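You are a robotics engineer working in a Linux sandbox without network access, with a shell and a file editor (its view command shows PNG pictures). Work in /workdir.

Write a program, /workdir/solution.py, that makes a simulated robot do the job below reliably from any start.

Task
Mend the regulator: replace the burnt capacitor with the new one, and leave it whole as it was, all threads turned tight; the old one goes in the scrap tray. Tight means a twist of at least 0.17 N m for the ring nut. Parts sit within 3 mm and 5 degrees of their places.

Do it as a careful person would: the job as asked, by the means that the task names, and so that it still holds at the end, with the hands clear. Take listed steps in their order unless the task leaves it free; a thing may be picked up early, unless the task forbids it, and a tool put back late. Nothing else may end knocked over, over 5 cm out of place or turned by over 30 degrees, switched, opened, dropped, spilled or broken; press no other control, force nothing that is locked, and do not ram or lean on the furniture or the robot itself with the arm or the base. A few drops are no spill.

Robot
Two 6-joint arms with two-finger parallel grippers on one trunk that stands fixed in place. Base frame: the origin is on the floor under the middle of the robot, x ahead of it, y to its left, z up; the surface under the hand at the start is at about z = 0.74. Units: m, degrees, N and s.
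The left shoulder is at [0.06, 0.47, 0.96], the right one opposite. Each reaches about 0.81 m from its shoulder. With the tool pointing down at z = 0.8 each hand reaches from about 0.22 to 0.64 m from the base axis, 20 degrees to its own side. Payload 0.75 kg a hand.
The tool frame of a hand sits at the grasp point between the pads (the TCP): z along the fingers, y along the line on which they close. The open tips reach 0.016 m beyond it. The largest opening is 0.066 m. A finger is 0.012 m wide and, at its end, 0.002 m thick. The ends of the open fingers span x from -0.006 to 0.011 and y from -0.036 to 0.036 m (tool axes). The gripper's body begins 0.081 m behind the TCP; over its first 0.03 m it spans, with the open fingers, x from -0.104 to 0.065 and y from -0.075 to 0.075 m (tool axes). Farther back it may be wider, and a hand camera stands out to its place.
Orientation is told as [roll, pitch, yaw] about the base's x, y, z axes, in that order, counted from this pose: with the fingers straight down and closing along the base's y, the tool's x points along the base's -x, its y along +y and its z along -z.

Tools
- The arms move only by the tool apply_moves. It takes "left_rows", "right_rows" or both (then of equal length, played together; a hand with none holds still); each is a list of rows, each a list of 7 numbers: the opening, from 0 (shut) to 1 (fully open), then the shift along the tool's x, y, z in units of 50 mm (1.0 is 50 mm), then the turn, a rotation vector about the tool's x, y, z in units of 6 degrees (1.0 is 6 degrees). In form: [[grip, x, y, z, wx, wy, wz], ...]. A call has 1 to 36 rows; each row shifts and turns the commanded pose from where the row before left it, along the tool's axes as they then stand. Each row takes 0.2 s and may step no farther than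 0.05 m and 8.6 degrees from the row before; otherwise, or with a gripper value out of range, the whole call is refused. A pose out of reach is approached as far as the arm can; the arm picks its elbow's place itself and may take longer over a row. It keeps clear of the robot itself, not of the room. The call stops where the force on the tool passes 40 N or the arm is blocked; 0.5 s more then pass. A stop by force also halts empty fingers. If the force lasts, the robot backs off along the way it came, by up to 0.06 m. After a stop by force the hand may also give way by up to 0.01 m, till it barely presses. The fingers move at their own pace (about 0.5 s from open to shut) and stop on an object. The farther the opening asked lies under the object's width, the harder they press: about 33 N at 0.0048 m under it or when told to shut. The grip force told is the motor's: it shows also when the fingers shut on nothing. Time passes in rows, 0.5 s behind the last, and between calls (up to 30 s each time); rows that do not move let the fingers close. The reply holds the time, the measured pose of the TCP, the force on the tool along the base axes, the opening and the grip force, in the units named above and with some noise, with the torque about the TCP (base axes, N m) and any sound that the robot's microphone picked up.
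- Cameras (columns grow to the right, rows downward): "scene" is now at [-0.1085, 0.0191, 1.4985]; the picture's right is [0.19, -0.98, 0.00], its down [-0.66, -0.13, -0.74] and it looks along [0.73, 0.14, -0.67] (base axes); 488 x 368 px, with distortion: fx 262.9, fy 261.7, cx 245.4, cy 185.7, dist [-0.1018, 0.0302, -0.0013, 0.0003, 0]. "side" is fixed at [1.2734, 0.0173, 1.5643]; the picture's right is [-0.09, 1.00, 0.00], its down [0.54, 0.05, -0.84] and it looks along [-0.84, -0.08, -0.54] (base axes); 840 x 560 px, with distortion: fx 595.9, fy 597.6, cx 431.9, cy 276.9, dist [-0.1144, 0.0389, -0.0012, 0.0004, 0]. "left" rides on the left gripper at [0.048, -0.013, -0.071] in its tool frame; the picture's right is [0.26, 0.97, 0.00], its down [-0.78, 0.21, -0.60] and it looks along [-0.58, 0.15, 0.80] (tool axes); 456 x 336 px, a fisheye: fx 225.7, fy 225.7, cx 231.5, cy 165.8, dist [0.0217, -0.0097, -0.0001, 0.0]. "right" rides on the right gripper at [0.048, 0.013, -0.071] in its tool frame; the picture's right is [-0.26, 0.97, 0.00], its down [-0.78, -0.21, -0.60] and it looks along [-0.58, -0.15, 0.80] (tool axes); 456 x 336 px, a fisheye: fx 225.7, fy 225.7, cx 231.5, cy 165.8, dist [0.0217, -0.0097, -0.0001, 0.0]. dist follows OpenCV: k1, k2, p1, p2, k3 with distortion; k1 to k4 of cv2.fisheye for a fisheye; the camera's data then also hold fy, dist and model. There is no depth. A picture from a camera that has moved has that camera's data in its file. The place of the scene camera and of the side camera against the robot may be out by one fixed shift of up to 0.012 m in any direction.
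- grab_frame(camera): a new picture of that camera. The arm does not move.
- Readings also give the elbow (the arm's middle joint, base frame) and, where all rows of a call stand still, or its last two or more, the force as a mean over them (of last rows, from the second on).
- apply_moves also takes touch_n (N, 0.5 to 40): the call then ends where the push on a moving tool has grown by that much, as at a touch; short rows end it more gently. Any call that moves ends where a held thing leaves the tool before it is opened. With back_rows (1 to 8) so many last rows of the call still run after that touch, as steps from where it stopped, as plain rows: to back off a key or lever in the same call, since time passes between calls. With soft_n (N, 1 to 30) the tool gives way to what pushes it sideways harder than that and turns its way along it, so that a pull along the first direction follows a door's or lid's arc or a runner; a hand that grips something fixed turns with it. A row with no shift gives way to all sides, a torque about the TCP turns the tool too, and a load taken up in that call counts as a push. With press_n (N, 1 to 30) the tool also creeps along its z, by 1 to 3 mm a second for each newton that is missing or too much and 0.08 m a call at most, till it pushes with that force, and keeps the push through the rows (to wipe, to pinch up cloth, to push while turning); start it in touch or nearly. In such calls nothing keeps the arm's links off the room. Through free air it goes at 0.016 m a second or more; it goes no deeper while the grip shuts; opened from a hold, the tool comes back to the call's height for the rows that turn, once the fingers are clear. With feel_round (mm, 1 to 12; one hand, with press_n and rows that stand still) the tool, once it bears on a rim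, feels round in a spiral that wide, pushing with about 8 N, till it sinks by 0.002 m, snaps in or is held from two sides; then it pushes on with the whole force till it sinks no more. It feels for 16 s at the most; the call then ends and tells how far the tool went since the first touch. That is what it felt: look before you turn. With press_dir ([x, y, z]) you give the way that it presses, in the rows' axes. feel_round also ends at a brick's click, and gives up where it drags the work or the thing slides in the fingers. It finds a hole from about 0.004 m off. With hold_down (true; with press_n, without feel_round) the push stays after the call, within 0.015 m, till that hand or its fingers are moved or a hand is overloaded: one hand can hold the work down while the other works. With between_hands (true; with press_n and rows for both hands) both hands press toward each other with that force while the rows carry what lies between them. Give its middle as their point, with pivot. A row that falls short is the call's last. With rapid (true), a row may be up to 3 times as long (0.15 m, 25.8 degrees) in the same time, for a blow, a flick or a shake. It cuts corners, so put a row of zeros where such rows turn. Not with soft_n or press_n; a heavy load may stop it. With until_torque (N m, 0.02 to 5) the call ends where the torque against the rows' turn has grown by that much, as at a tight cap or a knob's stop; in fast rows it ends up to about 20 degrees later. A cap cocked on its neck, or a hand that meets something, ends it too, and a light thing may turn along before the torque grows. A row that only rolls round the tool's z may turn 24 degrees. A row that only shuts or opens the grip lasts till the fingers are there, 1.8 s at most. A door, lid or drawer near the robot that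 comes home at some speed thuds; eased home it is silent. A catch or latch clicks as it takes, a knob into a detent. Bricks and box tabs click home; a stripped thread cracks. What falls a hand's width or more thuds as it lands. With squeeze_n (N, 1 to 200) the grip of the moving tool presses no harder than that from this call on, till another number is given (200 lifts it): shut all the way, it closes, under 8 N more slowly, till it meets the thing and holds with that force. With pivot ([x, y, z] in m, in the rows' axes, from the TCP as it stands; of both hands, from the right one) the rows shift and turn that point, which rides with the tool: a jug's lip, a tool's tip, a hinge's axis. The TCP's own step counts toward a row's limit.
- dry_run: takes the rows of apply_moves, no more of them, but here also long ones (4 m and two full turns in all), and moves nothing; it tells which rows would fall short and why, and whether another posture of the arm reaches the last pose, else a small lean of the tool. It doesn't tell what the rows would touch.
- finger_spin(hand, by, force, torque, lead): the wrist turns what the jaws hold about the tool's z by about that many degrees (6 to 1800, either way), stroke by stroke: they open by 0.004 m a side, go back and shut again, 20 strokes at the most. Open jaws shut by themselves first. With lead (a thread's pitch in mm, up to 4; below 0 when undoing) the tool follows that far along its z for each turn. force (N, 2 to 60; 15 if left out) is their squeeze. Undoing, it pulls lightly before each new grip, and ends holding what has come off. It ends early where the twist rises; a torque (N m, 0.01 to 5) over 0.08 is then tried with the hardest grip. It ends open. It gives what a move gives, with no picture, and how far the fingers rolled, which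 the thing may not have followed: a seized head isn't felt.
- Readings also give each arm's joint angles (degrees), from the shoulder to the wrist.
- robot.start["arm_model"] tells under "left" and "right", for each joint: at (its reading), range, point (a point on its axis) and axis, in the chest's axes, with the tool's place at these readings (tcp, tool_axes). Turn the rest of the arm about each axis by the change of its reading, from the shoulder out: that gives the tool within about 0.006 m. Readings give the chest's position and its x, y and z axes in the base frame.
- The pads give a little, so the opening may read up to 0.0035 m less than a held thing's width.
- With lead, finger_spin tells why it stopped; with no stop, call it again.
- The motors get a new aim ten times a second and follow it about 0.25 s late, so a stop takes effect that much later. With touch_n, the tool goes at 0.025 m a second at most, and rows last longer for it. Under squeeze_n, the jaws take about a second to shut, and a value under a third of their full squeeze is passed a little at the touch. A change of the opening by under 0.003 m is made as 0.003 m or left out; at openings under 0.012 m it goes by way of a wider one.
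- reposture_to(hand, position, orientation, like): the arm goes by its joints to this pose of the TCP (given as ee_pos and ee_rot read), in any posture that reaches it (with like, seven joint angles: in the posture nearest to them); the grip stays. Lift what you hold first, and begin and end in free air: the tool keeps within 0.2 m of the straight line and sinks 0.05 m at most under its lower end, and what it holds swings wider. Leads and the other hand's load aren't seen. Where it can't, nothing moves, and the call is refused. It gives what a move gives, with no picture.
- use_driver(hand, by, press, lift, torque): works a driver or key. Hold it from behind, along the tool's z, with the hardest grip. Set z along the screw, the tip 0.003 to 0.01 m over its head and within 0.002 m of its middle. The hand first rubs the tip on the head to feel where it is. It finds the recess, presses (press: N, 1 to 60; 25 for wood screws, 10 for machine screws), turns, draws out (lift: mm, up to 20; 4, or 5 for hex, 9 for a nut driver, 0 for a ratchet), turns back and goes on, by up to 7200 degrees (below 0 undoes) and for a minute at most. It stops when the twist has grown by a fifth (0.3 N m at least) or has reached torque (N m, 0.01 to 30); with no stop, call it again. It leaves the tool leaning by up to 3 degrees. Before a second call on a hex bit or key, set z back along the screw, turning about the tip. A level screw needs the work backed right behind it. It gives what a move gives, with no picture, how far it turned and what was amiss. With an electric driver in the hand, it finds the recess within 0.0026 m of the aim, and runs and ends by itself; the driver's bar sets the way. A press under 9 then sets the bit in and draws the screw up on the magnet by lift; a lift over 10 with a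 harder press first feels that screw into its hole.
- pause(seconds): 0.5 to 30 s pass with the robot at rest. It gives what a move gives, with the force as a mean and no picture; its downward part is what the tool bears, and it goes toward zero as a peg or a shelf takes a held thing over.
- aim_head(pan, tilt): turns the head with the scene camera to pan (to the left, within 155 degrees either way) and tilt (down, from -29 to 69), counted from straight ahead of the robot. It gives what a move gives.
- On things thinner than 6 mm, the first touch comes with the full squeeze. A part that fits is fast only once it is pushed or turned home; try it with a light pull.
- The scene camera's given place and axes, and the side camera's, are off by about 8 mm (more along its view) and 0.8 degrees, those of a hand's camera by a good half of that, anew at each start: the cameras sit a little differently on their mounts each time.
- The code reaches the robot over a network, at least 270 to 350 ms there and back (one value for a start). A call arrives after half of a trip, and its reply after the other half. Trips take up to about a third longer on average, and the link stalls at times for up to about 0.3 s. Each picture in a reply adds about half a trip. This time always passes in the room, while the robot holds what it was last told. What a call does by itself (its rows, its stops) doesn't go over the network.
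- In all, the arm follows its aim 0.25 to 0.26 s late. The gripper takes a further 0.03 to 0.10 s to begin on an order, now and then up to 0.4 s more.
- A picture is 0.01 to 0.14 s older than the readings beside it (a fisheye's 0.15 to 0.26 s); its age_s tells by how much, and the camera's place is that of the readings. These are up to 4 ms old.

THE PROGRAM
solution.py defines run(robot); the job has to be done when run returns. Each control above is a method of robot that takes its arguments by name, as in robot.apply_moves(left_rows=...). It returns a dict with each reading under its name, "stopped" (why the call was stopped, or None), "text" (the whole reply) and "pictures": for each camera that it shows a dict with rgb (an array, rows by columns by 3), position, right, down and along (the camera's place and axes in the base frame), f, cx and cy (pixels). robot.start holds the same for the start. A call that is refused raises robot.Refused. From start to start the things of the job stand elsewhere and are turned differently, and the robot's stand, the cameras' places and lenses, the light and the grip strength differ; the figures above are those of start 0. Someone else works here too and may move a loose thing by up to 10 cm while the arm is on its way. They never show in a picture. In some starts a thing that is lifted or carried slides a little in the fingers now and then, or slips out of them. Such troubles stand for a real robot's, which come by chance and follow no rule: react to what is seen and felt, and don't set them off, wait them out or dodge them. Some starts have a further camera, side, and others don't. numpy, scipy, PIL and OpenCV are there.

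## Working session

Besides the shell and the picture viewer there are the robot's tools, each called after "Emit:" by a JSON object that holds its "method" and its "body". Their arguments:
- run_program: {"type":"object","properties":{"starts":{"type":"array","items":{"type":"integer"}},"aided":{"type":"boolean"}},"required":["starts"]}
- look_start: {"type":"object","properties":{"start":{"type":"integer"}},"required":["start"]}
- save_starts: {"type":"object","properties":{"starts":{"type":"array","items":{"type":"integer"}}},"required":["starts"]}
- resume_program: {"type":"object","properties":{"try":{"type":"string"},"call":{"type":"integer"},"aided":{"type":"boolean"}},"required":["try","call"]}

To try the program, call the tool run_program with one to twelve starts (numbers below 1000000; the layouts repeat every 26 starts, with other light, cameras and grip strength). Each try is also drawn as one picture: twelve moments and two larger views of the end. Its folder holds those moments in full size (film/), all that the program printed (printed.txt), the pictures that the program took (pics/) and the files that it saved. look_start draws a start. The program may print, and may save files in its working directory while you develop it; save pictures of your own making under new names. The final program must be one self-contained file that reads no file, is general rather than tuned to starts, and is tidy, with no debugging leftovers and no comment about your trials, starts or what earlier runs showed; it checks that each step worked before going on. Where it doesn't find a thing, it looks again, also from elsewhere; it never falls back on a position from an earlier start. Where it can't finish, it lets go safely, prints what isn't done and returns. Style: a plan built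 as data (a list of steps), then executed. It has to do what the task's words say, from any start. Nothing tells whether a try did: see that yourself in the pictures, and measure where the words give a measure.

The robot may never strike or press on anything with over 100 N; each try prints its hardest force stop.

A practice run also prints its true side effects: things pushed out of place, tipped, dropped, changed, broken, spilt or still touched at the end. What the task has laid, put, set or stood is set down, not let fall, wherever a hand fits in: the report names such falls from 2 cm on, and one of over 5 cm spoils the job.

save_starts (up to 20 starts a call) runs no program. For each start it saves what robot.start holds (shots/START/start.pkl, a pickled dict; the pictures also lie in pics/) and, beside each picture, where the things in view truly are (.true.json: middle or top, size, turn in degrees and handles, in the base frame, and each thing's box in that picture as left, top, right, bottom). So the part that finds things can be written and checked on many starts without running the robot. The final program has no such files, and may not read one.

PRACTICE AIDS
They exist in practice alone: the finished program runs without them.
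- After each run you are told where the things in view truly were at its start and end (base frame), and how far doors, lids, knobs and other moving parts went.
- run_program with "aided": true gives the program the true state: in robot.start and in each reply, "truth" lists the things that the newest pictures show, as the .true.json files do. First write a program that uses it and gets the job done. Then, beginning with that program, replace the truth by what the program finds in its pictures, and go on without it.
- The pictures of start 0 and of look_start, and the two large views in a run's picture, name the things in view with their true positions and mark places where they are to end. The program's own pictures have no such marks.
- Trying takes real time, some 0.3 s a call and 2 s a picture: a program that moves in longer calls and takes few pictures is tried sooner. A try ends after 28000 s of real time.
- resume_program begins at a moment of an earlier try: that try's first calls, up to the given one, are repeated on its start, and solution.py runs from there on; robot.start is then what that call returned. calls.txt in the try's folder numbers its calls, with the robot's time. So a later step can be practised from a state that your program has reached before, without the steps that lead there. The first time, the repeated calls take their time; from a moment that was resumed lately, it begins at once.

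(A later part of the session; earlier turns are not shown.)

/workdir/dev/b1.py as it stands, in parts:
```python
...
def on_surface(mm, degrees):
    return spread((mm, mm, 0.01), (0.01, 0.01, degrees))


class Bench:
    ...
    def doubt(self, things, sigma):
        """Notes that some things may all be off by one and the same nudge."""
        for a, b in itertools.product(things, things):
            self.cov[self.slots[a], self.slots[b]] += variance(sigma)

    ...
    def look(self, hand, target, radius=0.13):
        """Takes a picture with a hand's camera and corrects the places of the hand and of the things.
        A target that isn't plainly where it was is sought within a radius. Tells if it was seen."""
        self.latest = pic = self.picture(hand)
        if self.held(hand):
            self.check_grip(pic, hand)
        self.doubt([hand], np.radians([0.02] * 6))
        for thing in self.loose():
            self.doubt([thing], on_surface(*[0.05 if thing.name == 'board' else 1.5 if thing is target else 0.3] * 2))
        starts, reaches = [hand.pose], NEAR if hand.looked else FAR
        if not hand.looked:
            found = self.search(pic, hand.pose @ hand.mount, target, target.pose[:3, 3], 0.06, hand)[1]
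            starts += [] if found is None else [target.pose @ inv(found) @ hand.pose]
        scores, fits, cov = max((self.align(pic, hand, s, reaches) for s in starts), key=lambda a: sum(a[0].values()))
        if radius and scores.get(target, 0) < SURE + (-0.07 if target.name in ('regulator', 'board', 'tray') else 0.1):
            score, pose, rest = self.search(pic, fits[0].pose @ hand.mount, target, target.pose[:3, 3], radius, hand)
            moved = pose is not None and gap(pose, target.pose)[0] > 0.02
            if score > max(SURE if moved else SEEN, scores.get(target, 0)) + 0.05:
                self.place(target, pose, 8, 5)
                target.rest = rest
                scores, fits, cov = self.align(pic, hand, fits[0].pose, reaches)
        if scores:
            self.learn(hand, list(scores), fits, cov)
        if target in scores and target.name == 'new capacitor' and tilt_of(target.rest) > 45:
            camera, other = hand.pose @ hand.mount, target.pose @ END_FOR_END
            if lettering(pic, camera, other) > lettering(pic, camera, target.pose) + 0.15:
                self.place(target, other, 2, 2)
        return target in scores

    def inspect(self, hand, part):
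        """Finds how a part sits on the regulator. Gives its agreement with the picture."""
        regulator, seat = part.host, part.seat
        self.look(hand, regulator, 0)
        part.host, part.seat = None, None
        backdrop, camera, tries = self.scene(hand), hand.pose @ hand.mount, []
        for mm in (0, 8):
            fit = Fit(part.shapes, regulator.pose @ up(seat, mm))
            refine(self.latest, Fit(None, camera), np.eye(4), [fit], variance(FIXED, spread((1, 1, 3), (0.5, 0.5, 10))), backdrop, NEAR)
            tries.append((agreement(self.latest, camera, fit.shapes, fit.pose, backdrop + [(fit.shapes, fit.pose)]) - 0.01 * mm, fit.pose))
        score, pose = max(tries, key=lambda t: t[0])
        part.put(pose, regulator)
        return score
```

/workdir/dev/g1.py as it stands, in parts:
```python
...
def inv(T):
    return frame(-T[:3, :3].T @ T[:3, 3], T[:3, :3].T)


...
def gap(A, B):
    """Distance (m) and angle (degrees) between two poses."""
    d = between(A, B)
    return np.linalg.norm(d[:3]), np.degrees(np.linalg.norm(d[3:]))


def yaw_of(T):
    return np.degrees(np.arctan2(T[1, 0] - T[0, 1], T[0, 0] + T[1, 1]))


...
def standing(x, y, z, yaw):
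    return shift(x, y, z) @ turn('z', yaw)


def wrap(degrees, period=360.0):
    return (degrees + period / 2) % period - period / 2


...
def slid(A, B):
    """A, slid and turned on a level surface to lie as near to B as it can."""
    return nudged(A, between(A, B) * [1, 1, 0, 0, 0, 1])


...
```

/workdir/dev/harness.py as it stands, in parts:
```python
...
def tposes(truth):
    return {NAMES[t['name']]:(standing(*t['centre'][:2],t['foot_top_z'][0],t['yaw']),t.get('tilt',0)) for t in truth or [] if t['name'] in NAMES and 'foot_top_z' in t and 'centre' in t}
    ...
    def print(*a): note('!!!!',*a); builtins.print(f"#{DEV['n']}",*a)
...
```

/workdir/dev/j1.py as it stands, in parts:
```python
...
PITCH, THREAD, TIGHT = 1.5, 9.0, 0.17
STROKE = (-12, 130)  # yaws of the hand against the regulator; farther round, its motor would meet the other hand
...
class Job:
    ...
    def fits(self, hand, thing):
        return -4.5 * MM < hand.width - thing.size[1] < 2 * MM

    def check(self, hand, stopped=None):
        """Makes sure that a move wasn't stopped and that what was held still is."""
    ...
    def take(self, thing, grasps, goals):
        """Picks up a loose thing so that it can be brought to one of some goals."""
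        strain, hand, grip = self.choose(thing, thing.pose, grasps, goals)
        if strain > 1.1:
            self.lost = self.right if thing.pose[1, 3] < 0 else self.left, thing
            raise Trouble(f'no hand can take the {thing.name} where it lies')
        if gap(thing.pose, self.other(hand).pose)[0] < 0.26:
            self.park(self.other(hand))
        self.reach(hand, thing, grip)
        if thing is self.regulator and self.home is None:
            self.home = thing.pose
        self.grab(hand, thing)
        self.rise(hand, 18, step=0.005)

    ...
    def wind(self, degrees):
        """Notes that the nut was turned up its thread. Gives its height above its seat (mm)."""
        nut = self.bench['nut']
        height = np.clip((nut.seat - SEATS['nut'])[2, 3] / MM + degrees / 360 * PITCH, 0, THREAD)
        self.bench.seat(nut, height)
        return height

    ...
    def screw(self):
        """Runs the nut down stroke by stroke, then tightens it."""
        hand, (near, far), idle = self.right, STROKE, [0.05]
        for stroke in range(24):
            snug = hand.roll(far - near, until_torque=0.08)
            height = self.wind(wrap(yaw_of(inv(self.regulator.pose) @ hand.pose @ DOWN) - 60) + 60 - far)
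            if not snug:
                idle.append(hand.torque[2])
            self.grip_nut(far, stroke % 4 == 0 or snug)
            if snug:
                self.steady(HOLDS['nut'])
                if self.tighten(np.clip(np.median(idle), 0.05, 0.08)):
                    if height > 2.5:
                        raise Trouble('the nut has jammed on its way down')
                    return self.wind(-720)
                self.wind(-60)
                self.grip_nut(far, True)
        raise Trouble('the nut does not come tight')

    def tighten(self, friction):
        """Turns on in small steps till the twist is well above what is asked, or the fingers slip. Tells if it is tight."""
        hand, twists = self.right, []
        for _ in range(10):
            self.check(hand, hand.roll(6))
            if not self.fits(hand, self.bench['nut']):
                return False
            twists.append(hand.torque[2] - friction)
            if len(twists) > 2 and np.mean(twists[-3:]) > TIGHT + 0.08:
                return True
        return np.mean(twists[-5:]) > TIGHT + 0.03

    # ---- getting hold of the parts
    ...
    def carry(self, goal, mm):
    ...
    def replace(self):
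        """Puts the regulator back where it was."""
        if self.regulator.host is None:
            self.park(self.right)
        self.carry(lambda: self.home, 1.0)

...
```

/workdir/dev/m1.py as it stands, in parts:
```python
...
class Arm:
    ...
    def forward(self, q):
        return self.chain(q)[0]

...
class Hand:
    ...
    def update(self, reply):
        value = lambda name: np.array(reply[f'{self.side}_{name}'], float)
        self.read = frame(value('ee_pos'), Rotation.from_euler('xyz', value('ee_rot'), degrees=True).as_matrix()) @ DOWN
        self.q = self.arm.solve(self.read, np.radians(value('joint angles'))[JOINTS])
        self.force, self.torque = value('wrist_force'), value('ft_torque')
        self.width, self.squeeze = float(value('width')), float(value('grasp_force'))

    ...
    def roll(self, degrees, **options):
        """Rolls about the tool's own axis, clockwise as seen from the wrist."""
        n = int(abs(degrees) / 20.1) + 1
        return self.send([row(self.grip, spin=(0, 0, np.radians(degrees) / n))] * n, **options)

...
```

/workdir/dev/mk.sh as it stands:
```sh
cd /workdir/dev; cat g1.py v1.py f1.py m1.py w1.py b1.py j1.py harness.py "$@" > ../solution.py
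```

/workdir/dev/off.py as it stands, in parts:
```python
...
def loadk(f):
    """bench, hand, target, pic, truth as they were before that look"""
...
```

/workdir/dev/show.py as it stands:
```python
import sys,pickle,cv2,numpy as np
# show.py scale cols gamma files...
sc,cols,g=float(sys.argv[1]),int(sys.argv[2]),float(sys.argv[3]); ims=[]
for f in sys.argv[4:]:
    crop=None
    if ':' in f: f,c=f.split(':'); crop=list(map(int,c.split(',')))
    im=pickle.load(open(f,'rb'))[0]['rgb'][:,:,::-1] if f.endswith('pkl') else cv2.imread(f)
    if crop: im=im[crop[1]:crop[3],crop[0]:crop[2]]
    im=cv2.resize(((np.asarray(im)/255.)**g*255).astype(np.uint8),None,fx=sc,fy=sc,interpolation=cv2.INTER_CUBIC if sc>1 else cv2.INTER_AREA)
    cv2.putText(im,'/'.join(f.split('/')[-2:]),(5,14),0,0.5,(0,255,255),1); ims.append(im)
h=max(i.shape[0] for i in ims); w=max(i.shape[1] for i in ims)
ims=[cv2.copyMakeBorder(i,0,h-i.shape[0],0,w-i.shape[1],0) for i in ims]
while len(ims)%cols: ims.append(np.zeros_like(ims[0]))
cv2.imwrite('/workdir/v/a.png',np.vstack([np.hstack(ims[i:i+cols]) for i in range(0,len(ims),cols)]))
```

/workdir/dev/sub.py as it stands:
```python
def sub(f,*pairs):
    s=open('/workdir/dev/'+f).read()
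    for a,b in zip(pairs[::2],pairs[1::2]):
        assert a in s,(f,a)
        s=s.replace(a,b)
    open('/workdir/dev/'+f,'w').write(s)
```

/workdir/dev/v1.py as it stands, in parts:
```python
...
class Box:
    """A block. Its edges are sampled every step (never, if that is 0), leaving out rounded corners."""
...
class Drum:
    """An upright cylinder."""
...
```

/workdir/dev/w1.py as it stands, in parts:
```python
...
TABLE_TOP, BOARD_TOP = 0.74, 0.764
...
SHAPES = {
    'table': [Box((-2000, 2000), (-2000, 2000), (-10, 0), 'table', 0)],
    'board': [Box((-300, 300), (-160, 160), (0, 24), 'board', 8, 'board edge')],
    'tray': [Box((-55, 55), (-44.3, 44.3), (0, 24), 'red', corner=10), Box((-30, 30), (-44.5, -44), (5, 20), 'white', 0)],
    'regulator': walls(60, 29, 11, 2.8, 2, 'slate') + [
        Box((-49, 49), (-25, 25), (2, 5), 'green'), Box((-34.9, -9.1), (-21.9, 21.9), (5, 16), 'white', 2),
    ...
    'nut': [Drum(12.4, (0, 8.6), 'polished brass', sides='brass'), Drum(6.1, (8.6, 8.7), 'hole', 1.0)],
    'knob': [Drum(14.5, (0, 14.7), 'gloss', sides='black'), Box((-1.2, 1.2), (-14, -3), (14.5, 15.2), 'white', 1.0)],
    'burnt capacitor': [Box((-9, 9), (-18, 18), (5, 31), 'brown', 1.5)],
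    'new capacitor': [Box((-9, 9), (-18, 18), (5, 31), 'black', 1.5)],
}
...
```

```bash
cd /workdir; for r in 029_start1 030_start8 030_start3 030_start10; do grep -B1 -E "look (right|left) new cap" runs/$r/dbg.txt | grep look | cut -c1-150; grep -A2 -E "grab" runs/$r/dbg.txt | grep -B2 -E "look \w+ new c|search new" | grep -o "^#[0-9]*"; done; python - <<'E'
import glob,pickle
for r in ['029_start1','030_start8','030_start3','030_start10','030_start6']:
    print(r,[f[-7:-4] for f in sorted(glob.glob(f'runs/{r}/k_*.pkl')) if pickle.load(open(f,'rb'))[2]=='new capacitor'])
E
```

```text
     look right new capacitor True {'board': 0.34, 'tray': 0.68, 'regul': 0.64, 'cover': 0.36, 'knob': 0.81, 'new c': 0.41} eps [-0.3 -0.7  1.  -0.1 -
     look right new capacitor True {'board': 0.42, 'tray': 0.67, 'regul': 0.62, 'new c': 0.61} eps [ 0.1  0.   0.5 -0.1 -0.1 -0.1] rel [-0.1  0.2 -0.4
#250
#252
     look left new capacitor True {'board': 0.43, 'tray': 0.77, 'regul': 0.33, 'knob': 0.85, 'new c': 0.35} eps [0.1 0.2 1.1 0.4 0.3 0.1] rel [-0.2 -0
     look left new capacitor True {'board': 0.62, 'tray': 0.79, 'regul': 0.34, 'nut': 0.79, 'knob': 0.86, 'new c': 0.41} eps [0.3 0.2 1.1 0.3 0.1 0. ]
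#261
#263
     look right new capacitor True {'board': 0.49, 'tray': 0.89, 'regul': 0.66, 'new c': 0.4} eps [ 0.1 -1.   0.5  0.  -0.1 -0. ] rel [-0.8 -0.9  0.3 
     look right new capacitor True {'board': 0.68, 'tray': 0.73, 'regul': 0.67, 'new c': 0.58} eps [ 0.  -0.3 -0.2  0.  -0.1  0.1] rel [ 0.1 -0.1 -0.7
#262
#264
     look right new capacitor True {'board': 0.47, 'tray': 0.82, 'regul': 0.63, 'nut': 0.81, 'new c': 0.4} eps [ 0.7 -1.4  0.4  0.1 -0.1 -0.1] rel [-1
     look right new capacitor True {'board': 0.6, 'tray': 0.73, 'regul': 0.62, 'new c': 0.65} eps [ 0.6 -0.4  0.2 -0.  -0.1  0.2] rel [ 0.6 -0.1 -0.2 
#251
#253
029_start1 ['250', '252']
030_start8 ['261', '263']
030_start3 ['262', '264']
030_start10 ['251', '253']
030_start6 ['237', '239']
```

```bash
cd /workdir; python dev/show.py 1.5 3 0.9 runs/029_start1/l_250.jpg:280,130,680,430 runs/029_start1/l_252.jpg:280,130,680,430 runs/030_start8/l_261.jpg:230,130,630,430 runs/030_start8/l_263.jpg:230,130,630,430 runs/030_start3/l_262.jpg:280,130,680,430 runs/030_start10/l_251.jpg:280,130,680,430
```

```text
(no output)
```

View /workdir/v/a.png

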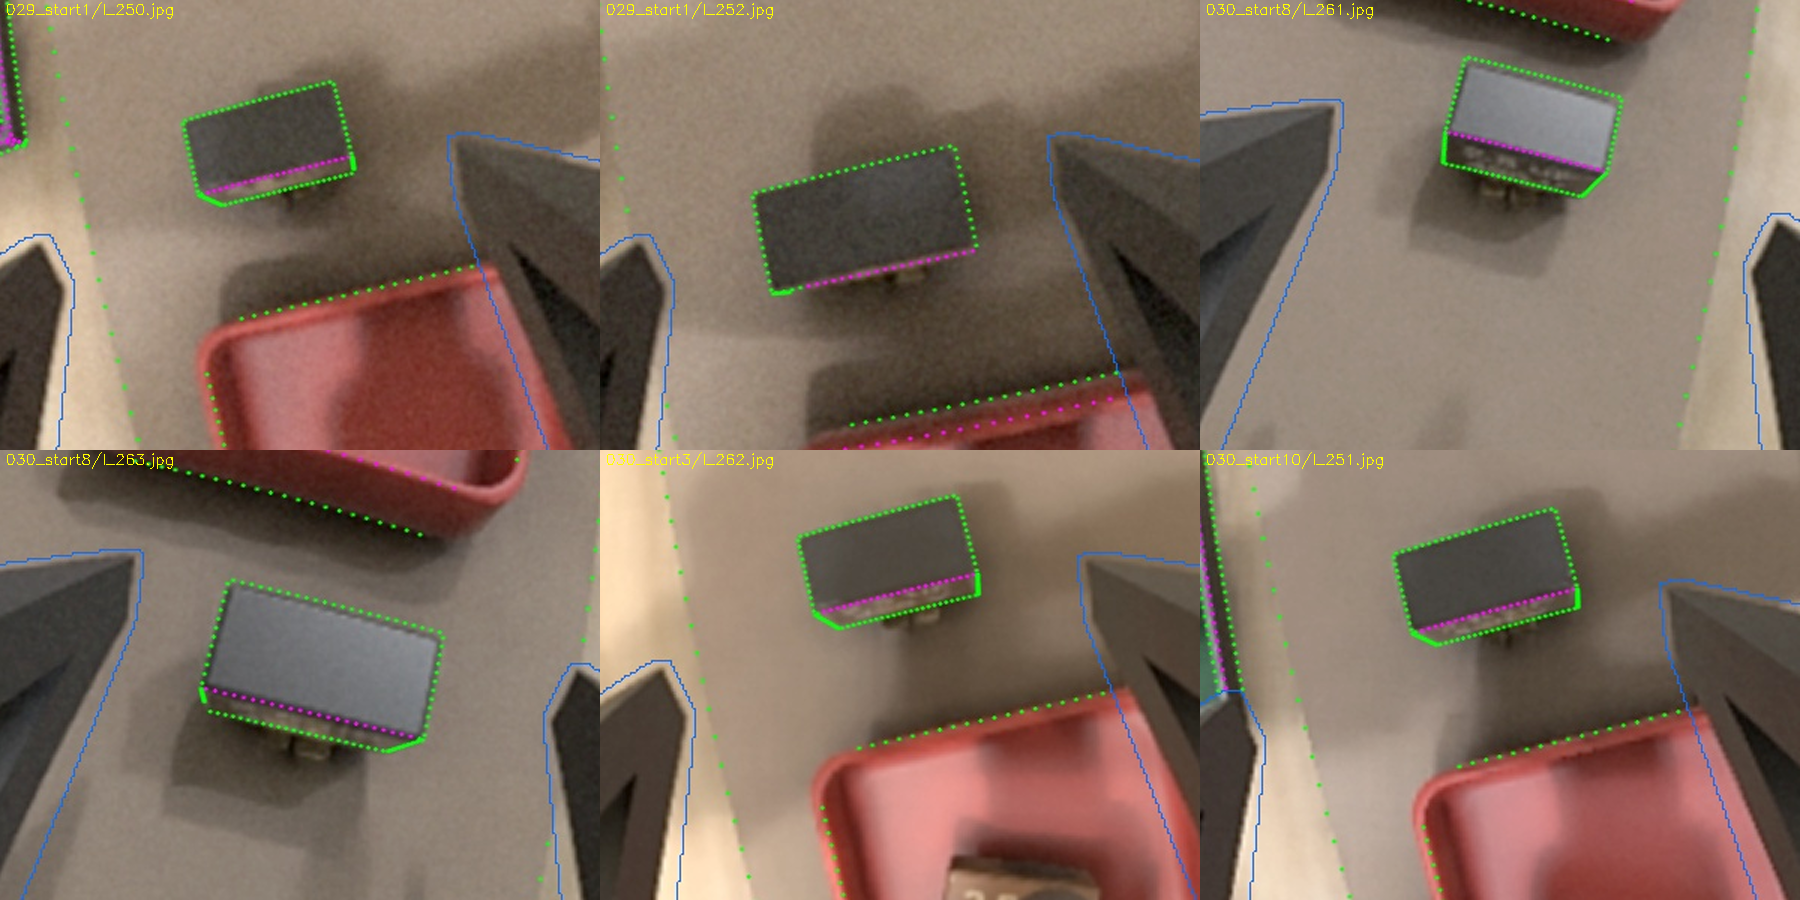

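```bash
cd /workdir/dev; cat > t34.py <<'E'
exec(open('/workdir/dev/off.py').read())
import glob
fs=[f for f in sorted(glob.glob('../runs/029_*/k_*.pkl')+glob.glob('../runs/030_*/k_*.pkl')) if pickle.load(open(f,'rb'))[2]=='new capacitor']+glob.glob('../runs/028_start2/k_21[468].pkl')
for mat,sides in (('black',None),('gloss','black'),('gloss','gloss')):
    SHAPES['new capacitor']=[Box((-9, 9), (-18, 18), (5, 31), mat, 1.5,sides)]
    out=[]
    for f in fs:
        b,hand,target,pic,tp=loadk(f); sc={}
        def al(*a): r=_align(b,*a); sc.clear(); sc.update({t.name[:5]:round(s,2) for t,s in r[0].items()}); return r
        b.align=al; b.look(hand,target,0.13 if '028' in f else 0); out.append(sc.get('new c',0))
    print(mat,sides,out)
E
python t34.py
cat > t35.py <<'E'
exec(open('/workdir/dev/off.py').read())
import glob
data=[]
for f in sorted(glob.glob('../runs/029_*/k_*.pkl')+glob.glob('../runs/030_*/k_*.pkl')):
    k=pickle.load(open(f,'rb')); tp=tposes(k[6])
    if k[2]=='knob' and 'knob' in tp and gap(tp['knob'][0],k[4]['knob'][1])[0]<.01: data.append((f,'table'))
    elif k[2]=='regulator' and k[1]=='right' and k[4]['knob'][0]=='regulator' and k[3]==(0,) and 'knob' in tp and 'regulator' in tp: data.append((f,'seat'))
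for z,x in ((15.2,0),(14.8,0),(15.6,0),(15.2,.25)):
    SHAPES['knob']=[Drum(14.5, (0, 14.7), 'gloss', sides='black'), Box((-1.2+x, 1.2+x), (-14, -3), (14.5, z), 'white', 1.0)]
    o={'table':[],'seat':[]}
    for f,w in data:
        b,hand,target,pic,tp=loadk(f)
        if w=='table': b.doubt([target],on_surface(1,4)); b.look(hand,target,0); o[w].append(wrap(yaw_of(target.pose)-yaw_of(tp['knob'])))
        else: b.inspect(hand,b['knob']); o[w].append(wrap(yaw_of(b['knob'].seat)-yaw_of(inv(tp['regulator'])@tp['knob'])))
    print(z,x); [print('  ',w,np.round(np.mean(v),2),np.round(np.std(v),2),np.array(v)) for w,v in o.items()]
E
python t35.py
```

```text
black None [0.41, 0.62, 0.43, 0.62, 0.42, 0.63, 0.41, 0.65, 0.42, 0.61, 0.4, 0.58, 0.47, 0.66, 0.4, 0.71, 0.41, 0.64, 0.35, 0.41, 0.69, 0.57, 0.55]
gloss black [0.41, 0.69, 0.54, 0.74, 0.55, 0.72, 0.43, 0.74, 0.44, 0.66, 0.41, 0.64, 0.48, 0.73, 0.54, 0.73, 0.42, 0.67, 0.46, 0.5, 0.68, 0.58, 0.55]
gloss gloss [0.45, 0.67, 0.56, 0.74, 0.57, 0.83, 0.46, 0.74, 0.45, 0.66, 0.44, 0.62, 0.48, 0.73, 0.48, 0.8, 0.42, 0.72, 0.46, 0.52, 0.69, 0.65, 0.61]
15.2 0
   table 0.67 0.99 [ 0.3 -0.2  0.6  0.1  1.4 -1.5  0.2  0.4  1.6  0.   0.8 -0.3  0.4  0.8  2.2  3.  -0.8  1.5  0.3  0.8  1.3  1.7]
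   seat 1.54 0.5 [1.1 1.5 1.2 2.4 1.5 1.5 0.6 1.6 2.  2. ]
14.8 0
   table 0.88 0.9 [ 0.6  0.1  0.8  0.3  1.8 -0.8  0.6  0.5  1.6  0.1  0.9 -0.1  0.6  1.1  2.2  3.1 -0.4  1.8  0.4  1.   1.4  1.8]
   seat 1.84 0.54 [1.4 1.6 1.9 2.8 1.9 1.9 0.6 1.9 2.2 2.1]
15.6 0
   table 0.54 0.94 [ 0.3 -0.3  0.4  0.   1.2 -1.5  0.1  0.3  1.3 -0.   0.7 -0.4  0.2  0.8  2.1  2.8 -0.8  1.3  0.2  0.6  1.2  1.5]
   seat 1.3 0.5 [0.8 1.2 1.1 2.2 1.3 1.3 0.3 1.3 1.7 1.8]
15.2 0.25
   table -0.44 0.96 [-0.7 -1.4 -0.6 -1.1  0.2 -2.5 -0.9 -0.7  0.4 -1.  -0.3 -1.4 -0.6 -0.3  1.   1.9 -1.7  0.4 -0.8 -0.3  0.2  0.6]
   seat 0.35 0.48 [-0.1  0.3 -0.   1.2  0.4  0.3 -0.6  0.4  0.7  0.8]
```

```bash
cd /workdir/dev; cat > e9.py <<'E'
from sub import sub
sub('w1.py',"(5, 31), 'black', 1.5)","(5, 31), 'gloss', 1.5)","Box((-1.2, 1.2), (-14, -3)","Box((-0.95, 1.45), (-14, -3)")
sub('b1.py',"moved = pose is not None and gap(pose, target.pose)[0] > 0.02","moved = pose is not None and (gap(pose, target.pose)[0] > 0.02 or rest is not target.rest)",
"self.look(hand, regulator, 0)","self.look(hand, regulator, 0.02)")
sub('j1.py',"self.home = thing.pose\n","self.home = hand, hand.q, inv(hand.arm.forward(hand.q + hand.skew)) @ thing.pose\n",
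"""        self.carry(lambda: self.home, 1.0)""","""        hand, q, seat = self.home
        self.carry(lambda: slid(standing(0, 0, BOARD_TOP, -90), hand.arm.forward(q + hand.skew) @ seat), 1.0)""",
'''"""Puts the regulator back where it was."""''','''"""Puts the regulator back where it was. That place is kept as the joint angles with which it was first taken."""''',
"""        hand, (near, far), idle = self.right, STROKE, [0.05]
""","""        hand, (near, far), idle, margin = self.right, STROKE, [0.05], 0.04
""",
"""                if self.tighten(np.clip(np.median(idle), 0.05, 0.08)):
""","""                twist = self.tighten() - np.clip(np.mean(idle), 0.02, 0.08)
                if twist > TIGHT + margin:
""",
"""                self.wind(-60)
""","""                margin = min(margin, 0.0 if twist > TIGHT / 2 else 0.04)
                self.wind(-60)
""",
"""    def tighten(self, friction):
        \"\"\"Turns on in small steps till the twist is well above what is asked, or the fingers slip. Tells if it is tight.\"\"\"
        hand, twists = self.right, []
        for _ in range(10):
            self.check(hand, hand.roll(6))
            if not self.fits(hand, self.bench['nut']):
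                return False
            twists.append(hand.torque[2] - friction)
            if len(twists) > 2 and np.mean(twists[-3:]) > TIGHT + 0.08:
                return True
        return np.mean(twists[-5:]) > TIGHT + 0.03
""","""    def tighten(self):
        \"\"\"Turns on in small steps till the torque is well above what is asked, or the fingers slip. Gives that torque.\"\"\"
        hand, torques = self.right, []
        for _ in range(10):
            self.check(hand, hand.roll(6))
            if not self.fits(hand, self.bench['nut']):
                return 0.0
            torques.append(hand.torque[2])
            if len(torques) > 3 and np.mean(torques[-4:]) > TIGHT + 0.13:
                break
        return np.mean(torques[-4:])
""")
E
python e9.py; sh mk.sh
```

```text
(no output)
```

Emit:
{"method": "run_program", "body": {"starts": [5,9,12,13,14,15,16,17,18,19,20,21], "aided": true}}

```text
start 5: the program ran to its end; ended at 841 s after 378 calls; force stops 0; side effects: regulator base was pushed out of place; new capacitor is still touched; picture: runs/031_start5/film.png
truly, at the start (base frame, m): regulator cover middle [0.492, 0.165, 0.79], turned -90.0 degrees; new capacitor middle [0.477, 0.025, 0.781], turned -90.0 degrees; speed knob middle [0.492, 0.135, 0.825], turned -90.0 degrees; scrap tray top [0.492, -0.07, 0.768], turned -90.0 degrees; scrap tray middle [0.492, -0.07, 0.776], turned -90.0 degrees; regulator base middle [0.492, 0.165, 0.795], turned -90.0 degrees; brown job board middle [0.577, 0.165, 0.755], turned -90.0 degrees
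truly, at the end (base frame, m): regulator cover middle [0.305, -0.297, 0.755], turned -92.0 degrees; new capacitor middle [0.221, 0.072, 0.796], turned -91.0 degrees; ring nut middle [0.301, -0.195, 0.744], turned -55.0 degrees; speed knob middle [0.3, -0.143, 0.748], turned -91.0 degrees; burnt capacitor middle [0.488, -0.066, 0.777], turned -123.0 degrees; scrap tray top [0.492, -0.07, 0.768], turned -90.0 degrees; regulator base middle [0.287, 0.0, 0.771], turned -97.0 degrees; scrap tray middle [0.492, -0.07, 0.776], turned -90.0 degrees; brown job board middle [0.577, 0.165, 0.755], turned -90.0 degrees
#239 refit new capacitor: the new capacitor has been moved
#283 refit new capacitor: the new capacitor does not go home
#294 refit new capacitor: the new capacitor does not go home
#310 refit new capacitor: the new capacitor does not go home
#322 refit new capacitor: the new capacitor does not go home
#338 refit new capacitor: the new capacitor does not go home
#354 refit new capacitor: the new capacitor does not go home
#362 let_go: the new capacitor did not come down where it should
#370 let_go: the new capacitor did not come down where it should
#378 let_go: the new capacitor did not come down where it should
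#378 Not done: refit new capacitor, refit cover, refit nut, refit knob, replace, withdraw

start 9: the program ran to its end; ended at 1000 s after 511 calls; force stops 0; side effects: none; picture: runs/031_start9/film.png
truly, at the start (base frame, m): regulator cover middle [0.492, 0.115, 0.79], turned -90.0 degrees; new capacitor middle [0.477, -0.025, 0.781], turned -90.0 degrees; speed knob middle [0.492, 0.085, 0.825], turned -90.0 degrees; scrap tray top [0.492, -0.12, 0.768], turned -90.0 degrees; regulator base middle [0.492, 0.115, 0.795], turned -90.0 degrees; scrap tray middle [0.492, -0.12, 0.776], turned -90.0 degrees; brown job board middle [0.577, 0.115, 0.755], turned -90.0 degrees
truly, at the end (base frame, m): regulator cover middle [0.492, 0.116, 0.79], turned -90.0 degrees; new capacitor middle [0.492, 0.137, 0.785], turned -90.0 degrees; speed knob middle [0.492, 0.085, 0.825], turned -91.0 degrees; burnt capacitor middle [0.471, -0.135, 0.777], turned 84.0 degrees; scrap tray top [0.492, -0.12, 0.768], turned -90.0 degrees; scrap tray middle [0.492, -0.12, 0.776], turned -90.0 degrees; regulator base middle [0.492, 0.115, 0.795], turned -90.0 degrees; brown job board middle [0.577, 0.115, 0.755], turned -90.0 degrees
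#511 The regulator is mended.

start 12: the program ran to its end; ended at 1051 s after 500 calls; force stops 0; side effects: none; picture: runs/031_start12/film.png
truly, at the start (base frame, m): regulator cover middle [0.542, 0.215, 0.79], turned -90.0 degrees; new capacitor middle [0.527, 0.075, 0.781], turned -90.0 degrees; speed knob middle [0.542, 0.185, 0.825], turned -90.0 degrees; scrap tray top [0.542, -0.02, 0.768], turned -90.0 degrees; scrap tray middle [0.542, -0.02, 0.776], turned -90.0 degrees; regulator base middle [0.542, 0.215, 0.795], turned -90.0 degrees; brown job board middle [0.627, 0.215, 0.755], turned -90.0 degrees
truly, at the end (base frame, m): regulator cover middle [0.544, 0.216, 0.79], turned -90.0 degrees; new capacitor middle [0.544, 0.238, 0.785], turned -90.0 degrees; speed knob middle [0.544, 0.186, 0.825], turned -90.0 degrees; burnt capacitor middle [0.531, -0.043, 0.777], turned -167.0 degrees; scrap tray top [0.542, -0.02, 0.768], turned -90.0 degrees; regulator base middle [0.544, 0.216, 0.795], turned -90.0 degrees; brown job board middle [0.627, 0.215, 0.755], turned -90.0 degrees; scrap tray middle [0.542, -0.02, 0.776], turned -90.0 degrees
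#500 The regulator is mended.

start 13: the program ran to its end; ended at 1521 s after 814 calls; force stops 0; side effects: none; picture: runs/031_start13/film.png
truly, at the start (base frame, m): regulator cover middle [0.442, 0.165, 0.79], turned -90.0 degrees; new capacitor middle [0.427, 0.025, 0.781], turned -90.0 degrees; ring nut middle [0.442, 0.135, 0.81], turned -90.0 degrees; speed knob middle [0.442, 0.135, 0.825], turned -90.0 degrees; scrap tray top [0.442, -0.07, 0.768], turned -90.0 degrees; scrap tray middle [0.442, -0.07, 0.776], turned -90.0 degrees; regulator base middle [0.442, 0.165, 0.795], turned -90.0 degrees; brown job board middle [0.527, 0.165, 0.755], turned -90.0 degrees
truly, at the end (base frame, m): regulator cover middle [0.443, 0.164, 0.79], turned -90.0 degrees; new capacitor middle [0.442, 0.185, 0.785], turned -90.0 degrees; speed knob middle [0.443, 0.133, 0.825], turned -89.0 degrees; burnt capacitor middle [0.423, -0.08, 0.777], turned 89.0 degrees; scrap tray top [0.442, -0.07, 0.768], turned -90.0 degrees; regulator base middle [0.443, 0.163, 0.795], turned -90.0 degrees; scrap tray middle [0.442, -0.07, 0.776], turned -90.0 degrees; brown job board middle [0.527, 0.165, 0.755], turned -90.0 degrees
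#456 refit nut: the regulator did not stay in place
#814 The regulator is mended.

start 14: the program ran to its end; ended at 1058 s after 542 calls; force stops 0; side effects: none; picture: runs/031_start14/film.png
truly, at the start (base frame, m): regulator cover middle [0.542, 0.165, 0.79], turned -90.0 degrees; new capacitor middle [0.527, 0.025, 0.781], turned -90.0 degrees; speed knob middle [0.542, 0.135, 0.825], turned -90.0 degrees; scrap tray top [0.542, -0.07, 0.768], turned -90.0 degrees; scrap tray middle [0.542, -0.07, 0.776], turned -90.0 degrees; regulator base middle [0.542, 0.165, 0.795], turned -90.0 degrees
truly, at the end (base frame, m): regulator cover middle [0.543, 0.167, 0.79], turned -90.0 degrees; speed knob middle [0.543, 0.137, 0.825], turned -90.0 degrees; burnt capacitor middle [0.532, -0.089, 0.777], turned -122.0 degrees; scrap tray top [0.542, -0.07, 0.768], turned -90.0 degrees; regulator base middle [0.543, 0.167, 0.795], turned -90.0 degrees; scrap tray middle [0.542, -0.07, 0.776], turned -90.0 degrees
#285 refit new capacitor: the new capacitor does not go home
#542 The regulator is mended.

start 15: the program ran to its end; ended at 876 s after 376 calls; force stops 0; side effects: regulator base was pushed out of place; new capacitor is still touched; picture: runs/031_start15/film.png
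truly, at the start (base frame, m): regulator cover middle [0.492, 0.115, 0.79], turned -90.0 degrees; new capacitor middle [0.477, -0.025, 0.781], turned -90.0 degrees; speed knob middle [0.492, 0.085, 0.825], turned -90.0 degrees; scrap tray top [0.492, -0.12, 0.768], turned -90.0 degrees; scrap tray middle [0.492, -0.12, 0.776], turned -90.0 degrees; regulator base middle [0.492, 0.115, 0.795], turned -90.0 degrees; brown job board middle [0.577, 0.115, 0.755], turned -90.0 degrees
truly, at the end (base frame, m): regulator cover middle [0.301, -0.298, 0.755], turned -88.0 degrees; new capacitor middle [0.226, 0.062, 0.816], turned 62.0 degrees; ring nut middle [0.297, -0.205, 0.744], turned -54.0 degrees; speed knob middle [0.297, -0.148, 0.748], turned -90.0 degrees; burnt capacitor middle [0.488, -0.115, 0.777], turned -123.0 degrees; scrap tray top [0.492, -0.12, 0.768], turned -90.0 degrees; regulator base middle [0.291, 0.014, 0.771], turned -96.0 degrees; scrap tray middle [0.492, -0.12, 0.776], turned -90.0 degrees; brown job board middle [0.577, 0.115, 0.755], turned -90.0 degrees
#244 refit new capacitor: the new capacitor has been moved
#280 refit new capacitor: the new capacitor does not go home
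#296 refit new capacitor: the new capacitor does not go home
#308 refit new capacitor: the new capacitor does not go home
#322 refit new capacitor: the new capacitor does not go home
#335 refit new capacitor: the new capacitor does not go home
#351 refit new capacitor: the new capacitor does not go home
#359 let_go: the new capacitor did not come down where it should
#368 let_go: the new capacitor did not come down where it should
#376 let_go: the new capacitor did not come down where it should
#376 Not done: refit new capacitor, refit cover, refit nut, refit knob, replace, withdraw

start 16: the program ran to its end; ended at 1019 s after 526 calls; force stops 0; side effects: none; picture: runs/031_start16/film.png
truly, at the start (base frame, m): regulator cover middle [0.442, 0.065, 0.79], turned -90.0 degrees; new capacitor middle [0.427, -0.075, 0.781], turned -90.0 degrees; ring nut middle [0.442, 0.035, 0.81], turned -90.0 degrees; speed knob middle [0.442, 0.035, 0.825], turned -90.0 degrees; scrap tray top [0.442, -0.17, 0.768], turned -90.0 degrees; regulator base middle [0.442, 0.065, 0.795], turned -90.0 degrees; scrap tray middle [0.442, -0.17, 0.776], turned -90.0 degrees; brown job board middle [0.527, 0.065, 0.755], turned -90.0 degrees
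truly, at the end (base frame, m): regulator cover middle [0.442, 0.065, 0.79], turned -91.0 degrees; new capacitor middle [0.442, 0.087, 0.785], turned -90.0 degrees; speed knob middle [0.442, 0.035, 0.825], turned -90.0 degrees; burnt capacitor middle [0.43, -0.17, 0.777], turned -142.0 degrees; scrap tray top [0.442, -0.17, 0.768], turned -90.0 degrees; scrap tray middle [0.442, -0.17, 0.776], turned -90.0 degrees; regulator base middle [0.442, 0.065, 0.795], turned -90.0 degrees
#526 The regulator is mended.

start 17: the program ran to its end; ended at 850 s after 376 calls; force stops 0; side effects: regulator base was pushed out of place; picture: runs/031_start17/film.png
truly, at the start (base frame, m): regulator cover middle [0.442, 0.115, 0.79], turned -90.0 degrees; new capacitor middle [0.427, -0.025, 0.781], turned -90.0 degrees; speed knob middle [0.442, 0.085, 0.825], turned -90.0 degrees; scrap tray top [0.442, -0.12, 0.768], turned -90.0 degrees; regulator base middle [0.442, 0.115, 0.795], turned -90.0 degrees; scrap tray middle [0.442, -0.12, 0.776], turned -90.0 degrees; brown job board middle [0.527, 0.115, 0.755], turned -90.0 degrees
truly, at the end (base frame, m): regulator cover middle [0.3, -0.297, 0.755], turned -90.0 degrees; new capacitor middle [0.293, -0.02, 0.765], turned 93.0 degrees; ring nut middle [0.298, -0.198, 0.744], turned -53.0 degrees; speed knob middle [0.297, -0.144, 0.748], turned -90.0 degrees; burnt capacitor middle [0.433, -0.118, 0.777], turned -134.0 degrees; scrap tray top [0.442, -0.12, 0.768], turned -90.0 degrees; scrap tray middle [0.442, -0.12, 0.776], turned -90.0 degrees; regulator base middle [0.301, -0.049, 0.771], turned -87.0 degrees; brown job board middle [0.527, 0.115, 0.755], turned -90.0 degrees
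#276 refit new capacitor: the new capacitor does not go home
#291 refit new capacitor: the new capacitor does not go home
#307 refit new capacitor: the new capacitor does not go home
#320 refit new capacitor: the new capacitor does not go home
#336 refit new capacitor: the new capacitor does not go home
#352 refit new capacitor: the new capacitor does not go home
#368 refit new capacitor: the new capacitor does not go home
#376 Not done: refit new capacitor, refit cover, refit nut, refit knob, replace, withdraw

start 18: the program ran to its end; ended at 1385 s after 724 calls; force stops 0; side effects: none; picture: runs/031_start18/film.png
truly, at the start (base frame, m): regulator cover middle [0.492, 0.115, 0.79], turned -90.0 degrees; new capacitor middle [0.477, -0.025, 0.781], turned -90.0 degrees; ring nut middle [0.492, 0.085, 0.81], turned -90.0 degrees; speed knob middle [0.492, 0.085, 0.825], turned -90.0 degrees; scrap tray top [0.492, -0.12, 0.768], turned -90.0 degrees; scrap tray middle [0.492, -0.12, 0.776], turned -90.0 degrees; regulator base middle [0.492, 0.115, 0.795], turned -90.0 degrees; brown job board middle [0.577, 0.115, 0.755], turned -90.0 degrees
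truly, at the end (base frame, m): regulator cover middle [0.493, 0.116, 0.79], turned -90.0 degrees; new capacitor middle [0.493, 0.138, 0.785], turned -90.0 degrees; ring nut middle [0.492, 0.086, 0.81], turned 157.0 degrees; speed knob middle [0.492, 0.086, 0.825], turned -91.0 degrees; burnt capacitor middle [0.477, -0.142, 0.777], turned -32.0 degrees; scrap tray top [0.492, -0.12, 0.768], turned -90.0 degrees; scrap tray middle [0.492, -0.12, 0.776], turned -90.0 degrees; regulator base middle [0.493, 0.116, 0.795], turned -90.0 degrees; brown job board middle [0.577, 0.115, 0.755], turned -90.0 degrees
#411 refit nut: the regulator did not stay in place
#724 The regulator is mended.

start 19: the program ran to its end; ended at 1020 s after 516 calls; force stops 0; side effects: none; picture: runs/031_start19/film.png
truly, at the start (base frame, m): regulator cover middle [0.442, 0.065, 0.79], turned -90.0 degrees; new capacitor middle [0.427, -0.075, 0.781], turned -90.0 degrees; ring nut middle [0.442, 0.035, 0.81], turned -90.0 degrees; speed knob middle [0.442, 0.035, 0.825], turned -90.0 degrees; scrap tray top [0.442, -0.17, 0.768], turned -90.0 degrees; regulator base middle [0.442, 0.065, 0.795], turned -90.0 degrees; brown job board middle [0.527, 0.065, 0.755], turned -90.0 degrees; scrap tray middle [0.442, -0.17, 0.776], turned -90.0 degrees; leaflet middle [0.797, 0.065, 0.873], turned -90.0 degrees
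truly, at the end (base frame, m): regulator cover middle [0.443, 0.066, 0.79], turned -90.0 degrees; new capacitor middle [0.442, 0.088, 0.785], turned -90.0 degrees; speed knob middle [0.443, 0.036, 0.825], turned -90.0 degrees; burnt capacitor middle [0.444, -0.179, 0.777], turned -172.0 degrees; scrap tray top [0.442, -0.17, 0.768], turned -90.0 degrees; scrap tray middle [0.442, -0.17, 0.776], turned -90.0 degrees; regulator base middle [0.443, 0.066, 0.795], turned -90.0 degrees
#516 The regulator is mended.

start 20: the program ran to its end; ended at 779 s after 365 calls; force stops 2, the hardest at 40 N; side effects: regulator base was pushed out of place; picture: runs/031_start20/film.png
truly, at the start (base frame, m): regulator cover middle [0.442, 0.115, 0.79], turned -90.0 degrees; new capacitor middle [0.427, -0.025, 0.781], turned -90.0 degrees; speed knob middle [0.442, 0.085, 0.825], turned -90.0 degrees; scrap tray top [0.442, -0.12, 0.768], turned -90.0 degrees; scrap tray middle [0.442, -0.12, 0.776], turned -90.0 degrees; regulator base middle [0.442, 0.115, 0.795], turned -90.0 degrees; brown job board middle [0.527, 0.115, 0.755], turned -90.0 degrees
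truly, at the end (base frame, m): regulator cover middle [0.293, -0.3, 0.755], turned -90.0 degrees; new capacitor middle [0.295, 0.013, 0.772], turned 64.0 degrees; ring nut middle [0.29, -0.198, 0.744], turned -55.0 degrees; speed knob middle [0.293, -0.146, 0.748], turned -90.0 degrees; burnt capacitor middle [0.438, -0.115, 0.777], turned -113.0 degrees; scrap tray top [0.442, -0.12, 0.768], turned -90.0 degrees; scrap tray middle [0.442, -0.12, 0.776], turned -90.0 degrees; regulator base middle [0.3, -0.031, 0.771], turned -92.0 degrees; brown job board middle [0.527, 0.115, 0.755], turned -90.0 degrees
#248 refit new capacitor: the new capacitor has been moved
#268 refit new capacitor: the new capacitor does not go home
#285 refit new capacitor: the right hand was stopped: stopped in row 14 (right hand): the force on the tool passed its limit at 40 N (the readings are from after the stop); the commanded pose is now the measured one
#300 refit new capacitor: the right hand was stopped: stopped in row 12 (right hand): the force on the tool passed its limit at 40 N (the readings are from after the stop); the commanded pose is now the measured one
#315 refit new capacitor: the new capacitor does not go home
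#331 refit new capacitor: the new capacitor does not go home
#347 refit new capacitor: the new capacitor does not go home
#355 let_go: the new capacitor did not come down where it should
#365 Not done: refit new capacitor, refit cover, refit nut, refit knob, replace, withdraw

start 21: the program ran to its end; ended at 1502 s after 758 calls; force stops 0; side effects: none; picture: runs/031_start21/film.png
truly, at the start (base frame, m): regulator cover middle [0.442, 0.065, 0.79], turned -90.0 degrees; new capacitor middle [0.427, -0.075, 0.781], turned -90.0 degrees; ring nut middle [0.442, 0.035, 0.81], turned -90.0 degrees; speed knob middle [0.442, 0.035, 0.825], turned -90.0 degrees; scrap tray top [0.442, -0.17, 0.768], turned -90.0 degrees; regulator base middle [0.442, 0.065, 0.795], turned -90.0 degrees; scrap tray middle [0.442, -0.17, 0.776], turned -90.0 degrees; brown job board middle [0.527, 0.065, 0.755], turned -90.0 degrees
truly, at the end (base frame, m): regulator cover middle [0.443, 0.065, 0.79], turned -90.0 degrees; new capacitor middle [0.443, 0.087, 0.785], turned -90.0 degrees; speed knob middle [0.442, 0.035, 0.825], turned -89.0 degrees; burnt capacitor middle [0.444, -0.179, 0.777], turned -173.0 degrees; scrap tray top [0.442, -0.17, 0.768], turned -90.0 degrees; scrap tray middle [0.442, -0.17, 0.776], turned -90.0 degrees; regulator base middle [0.442, 0.065, 0.795], turned -90.0 degrees; brown job board middle [0.527, 0.065, 0.755], turned -90.0 degrees
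#433 refit nut: the regulator did not stay in place
#758 The regulator is mended.
```

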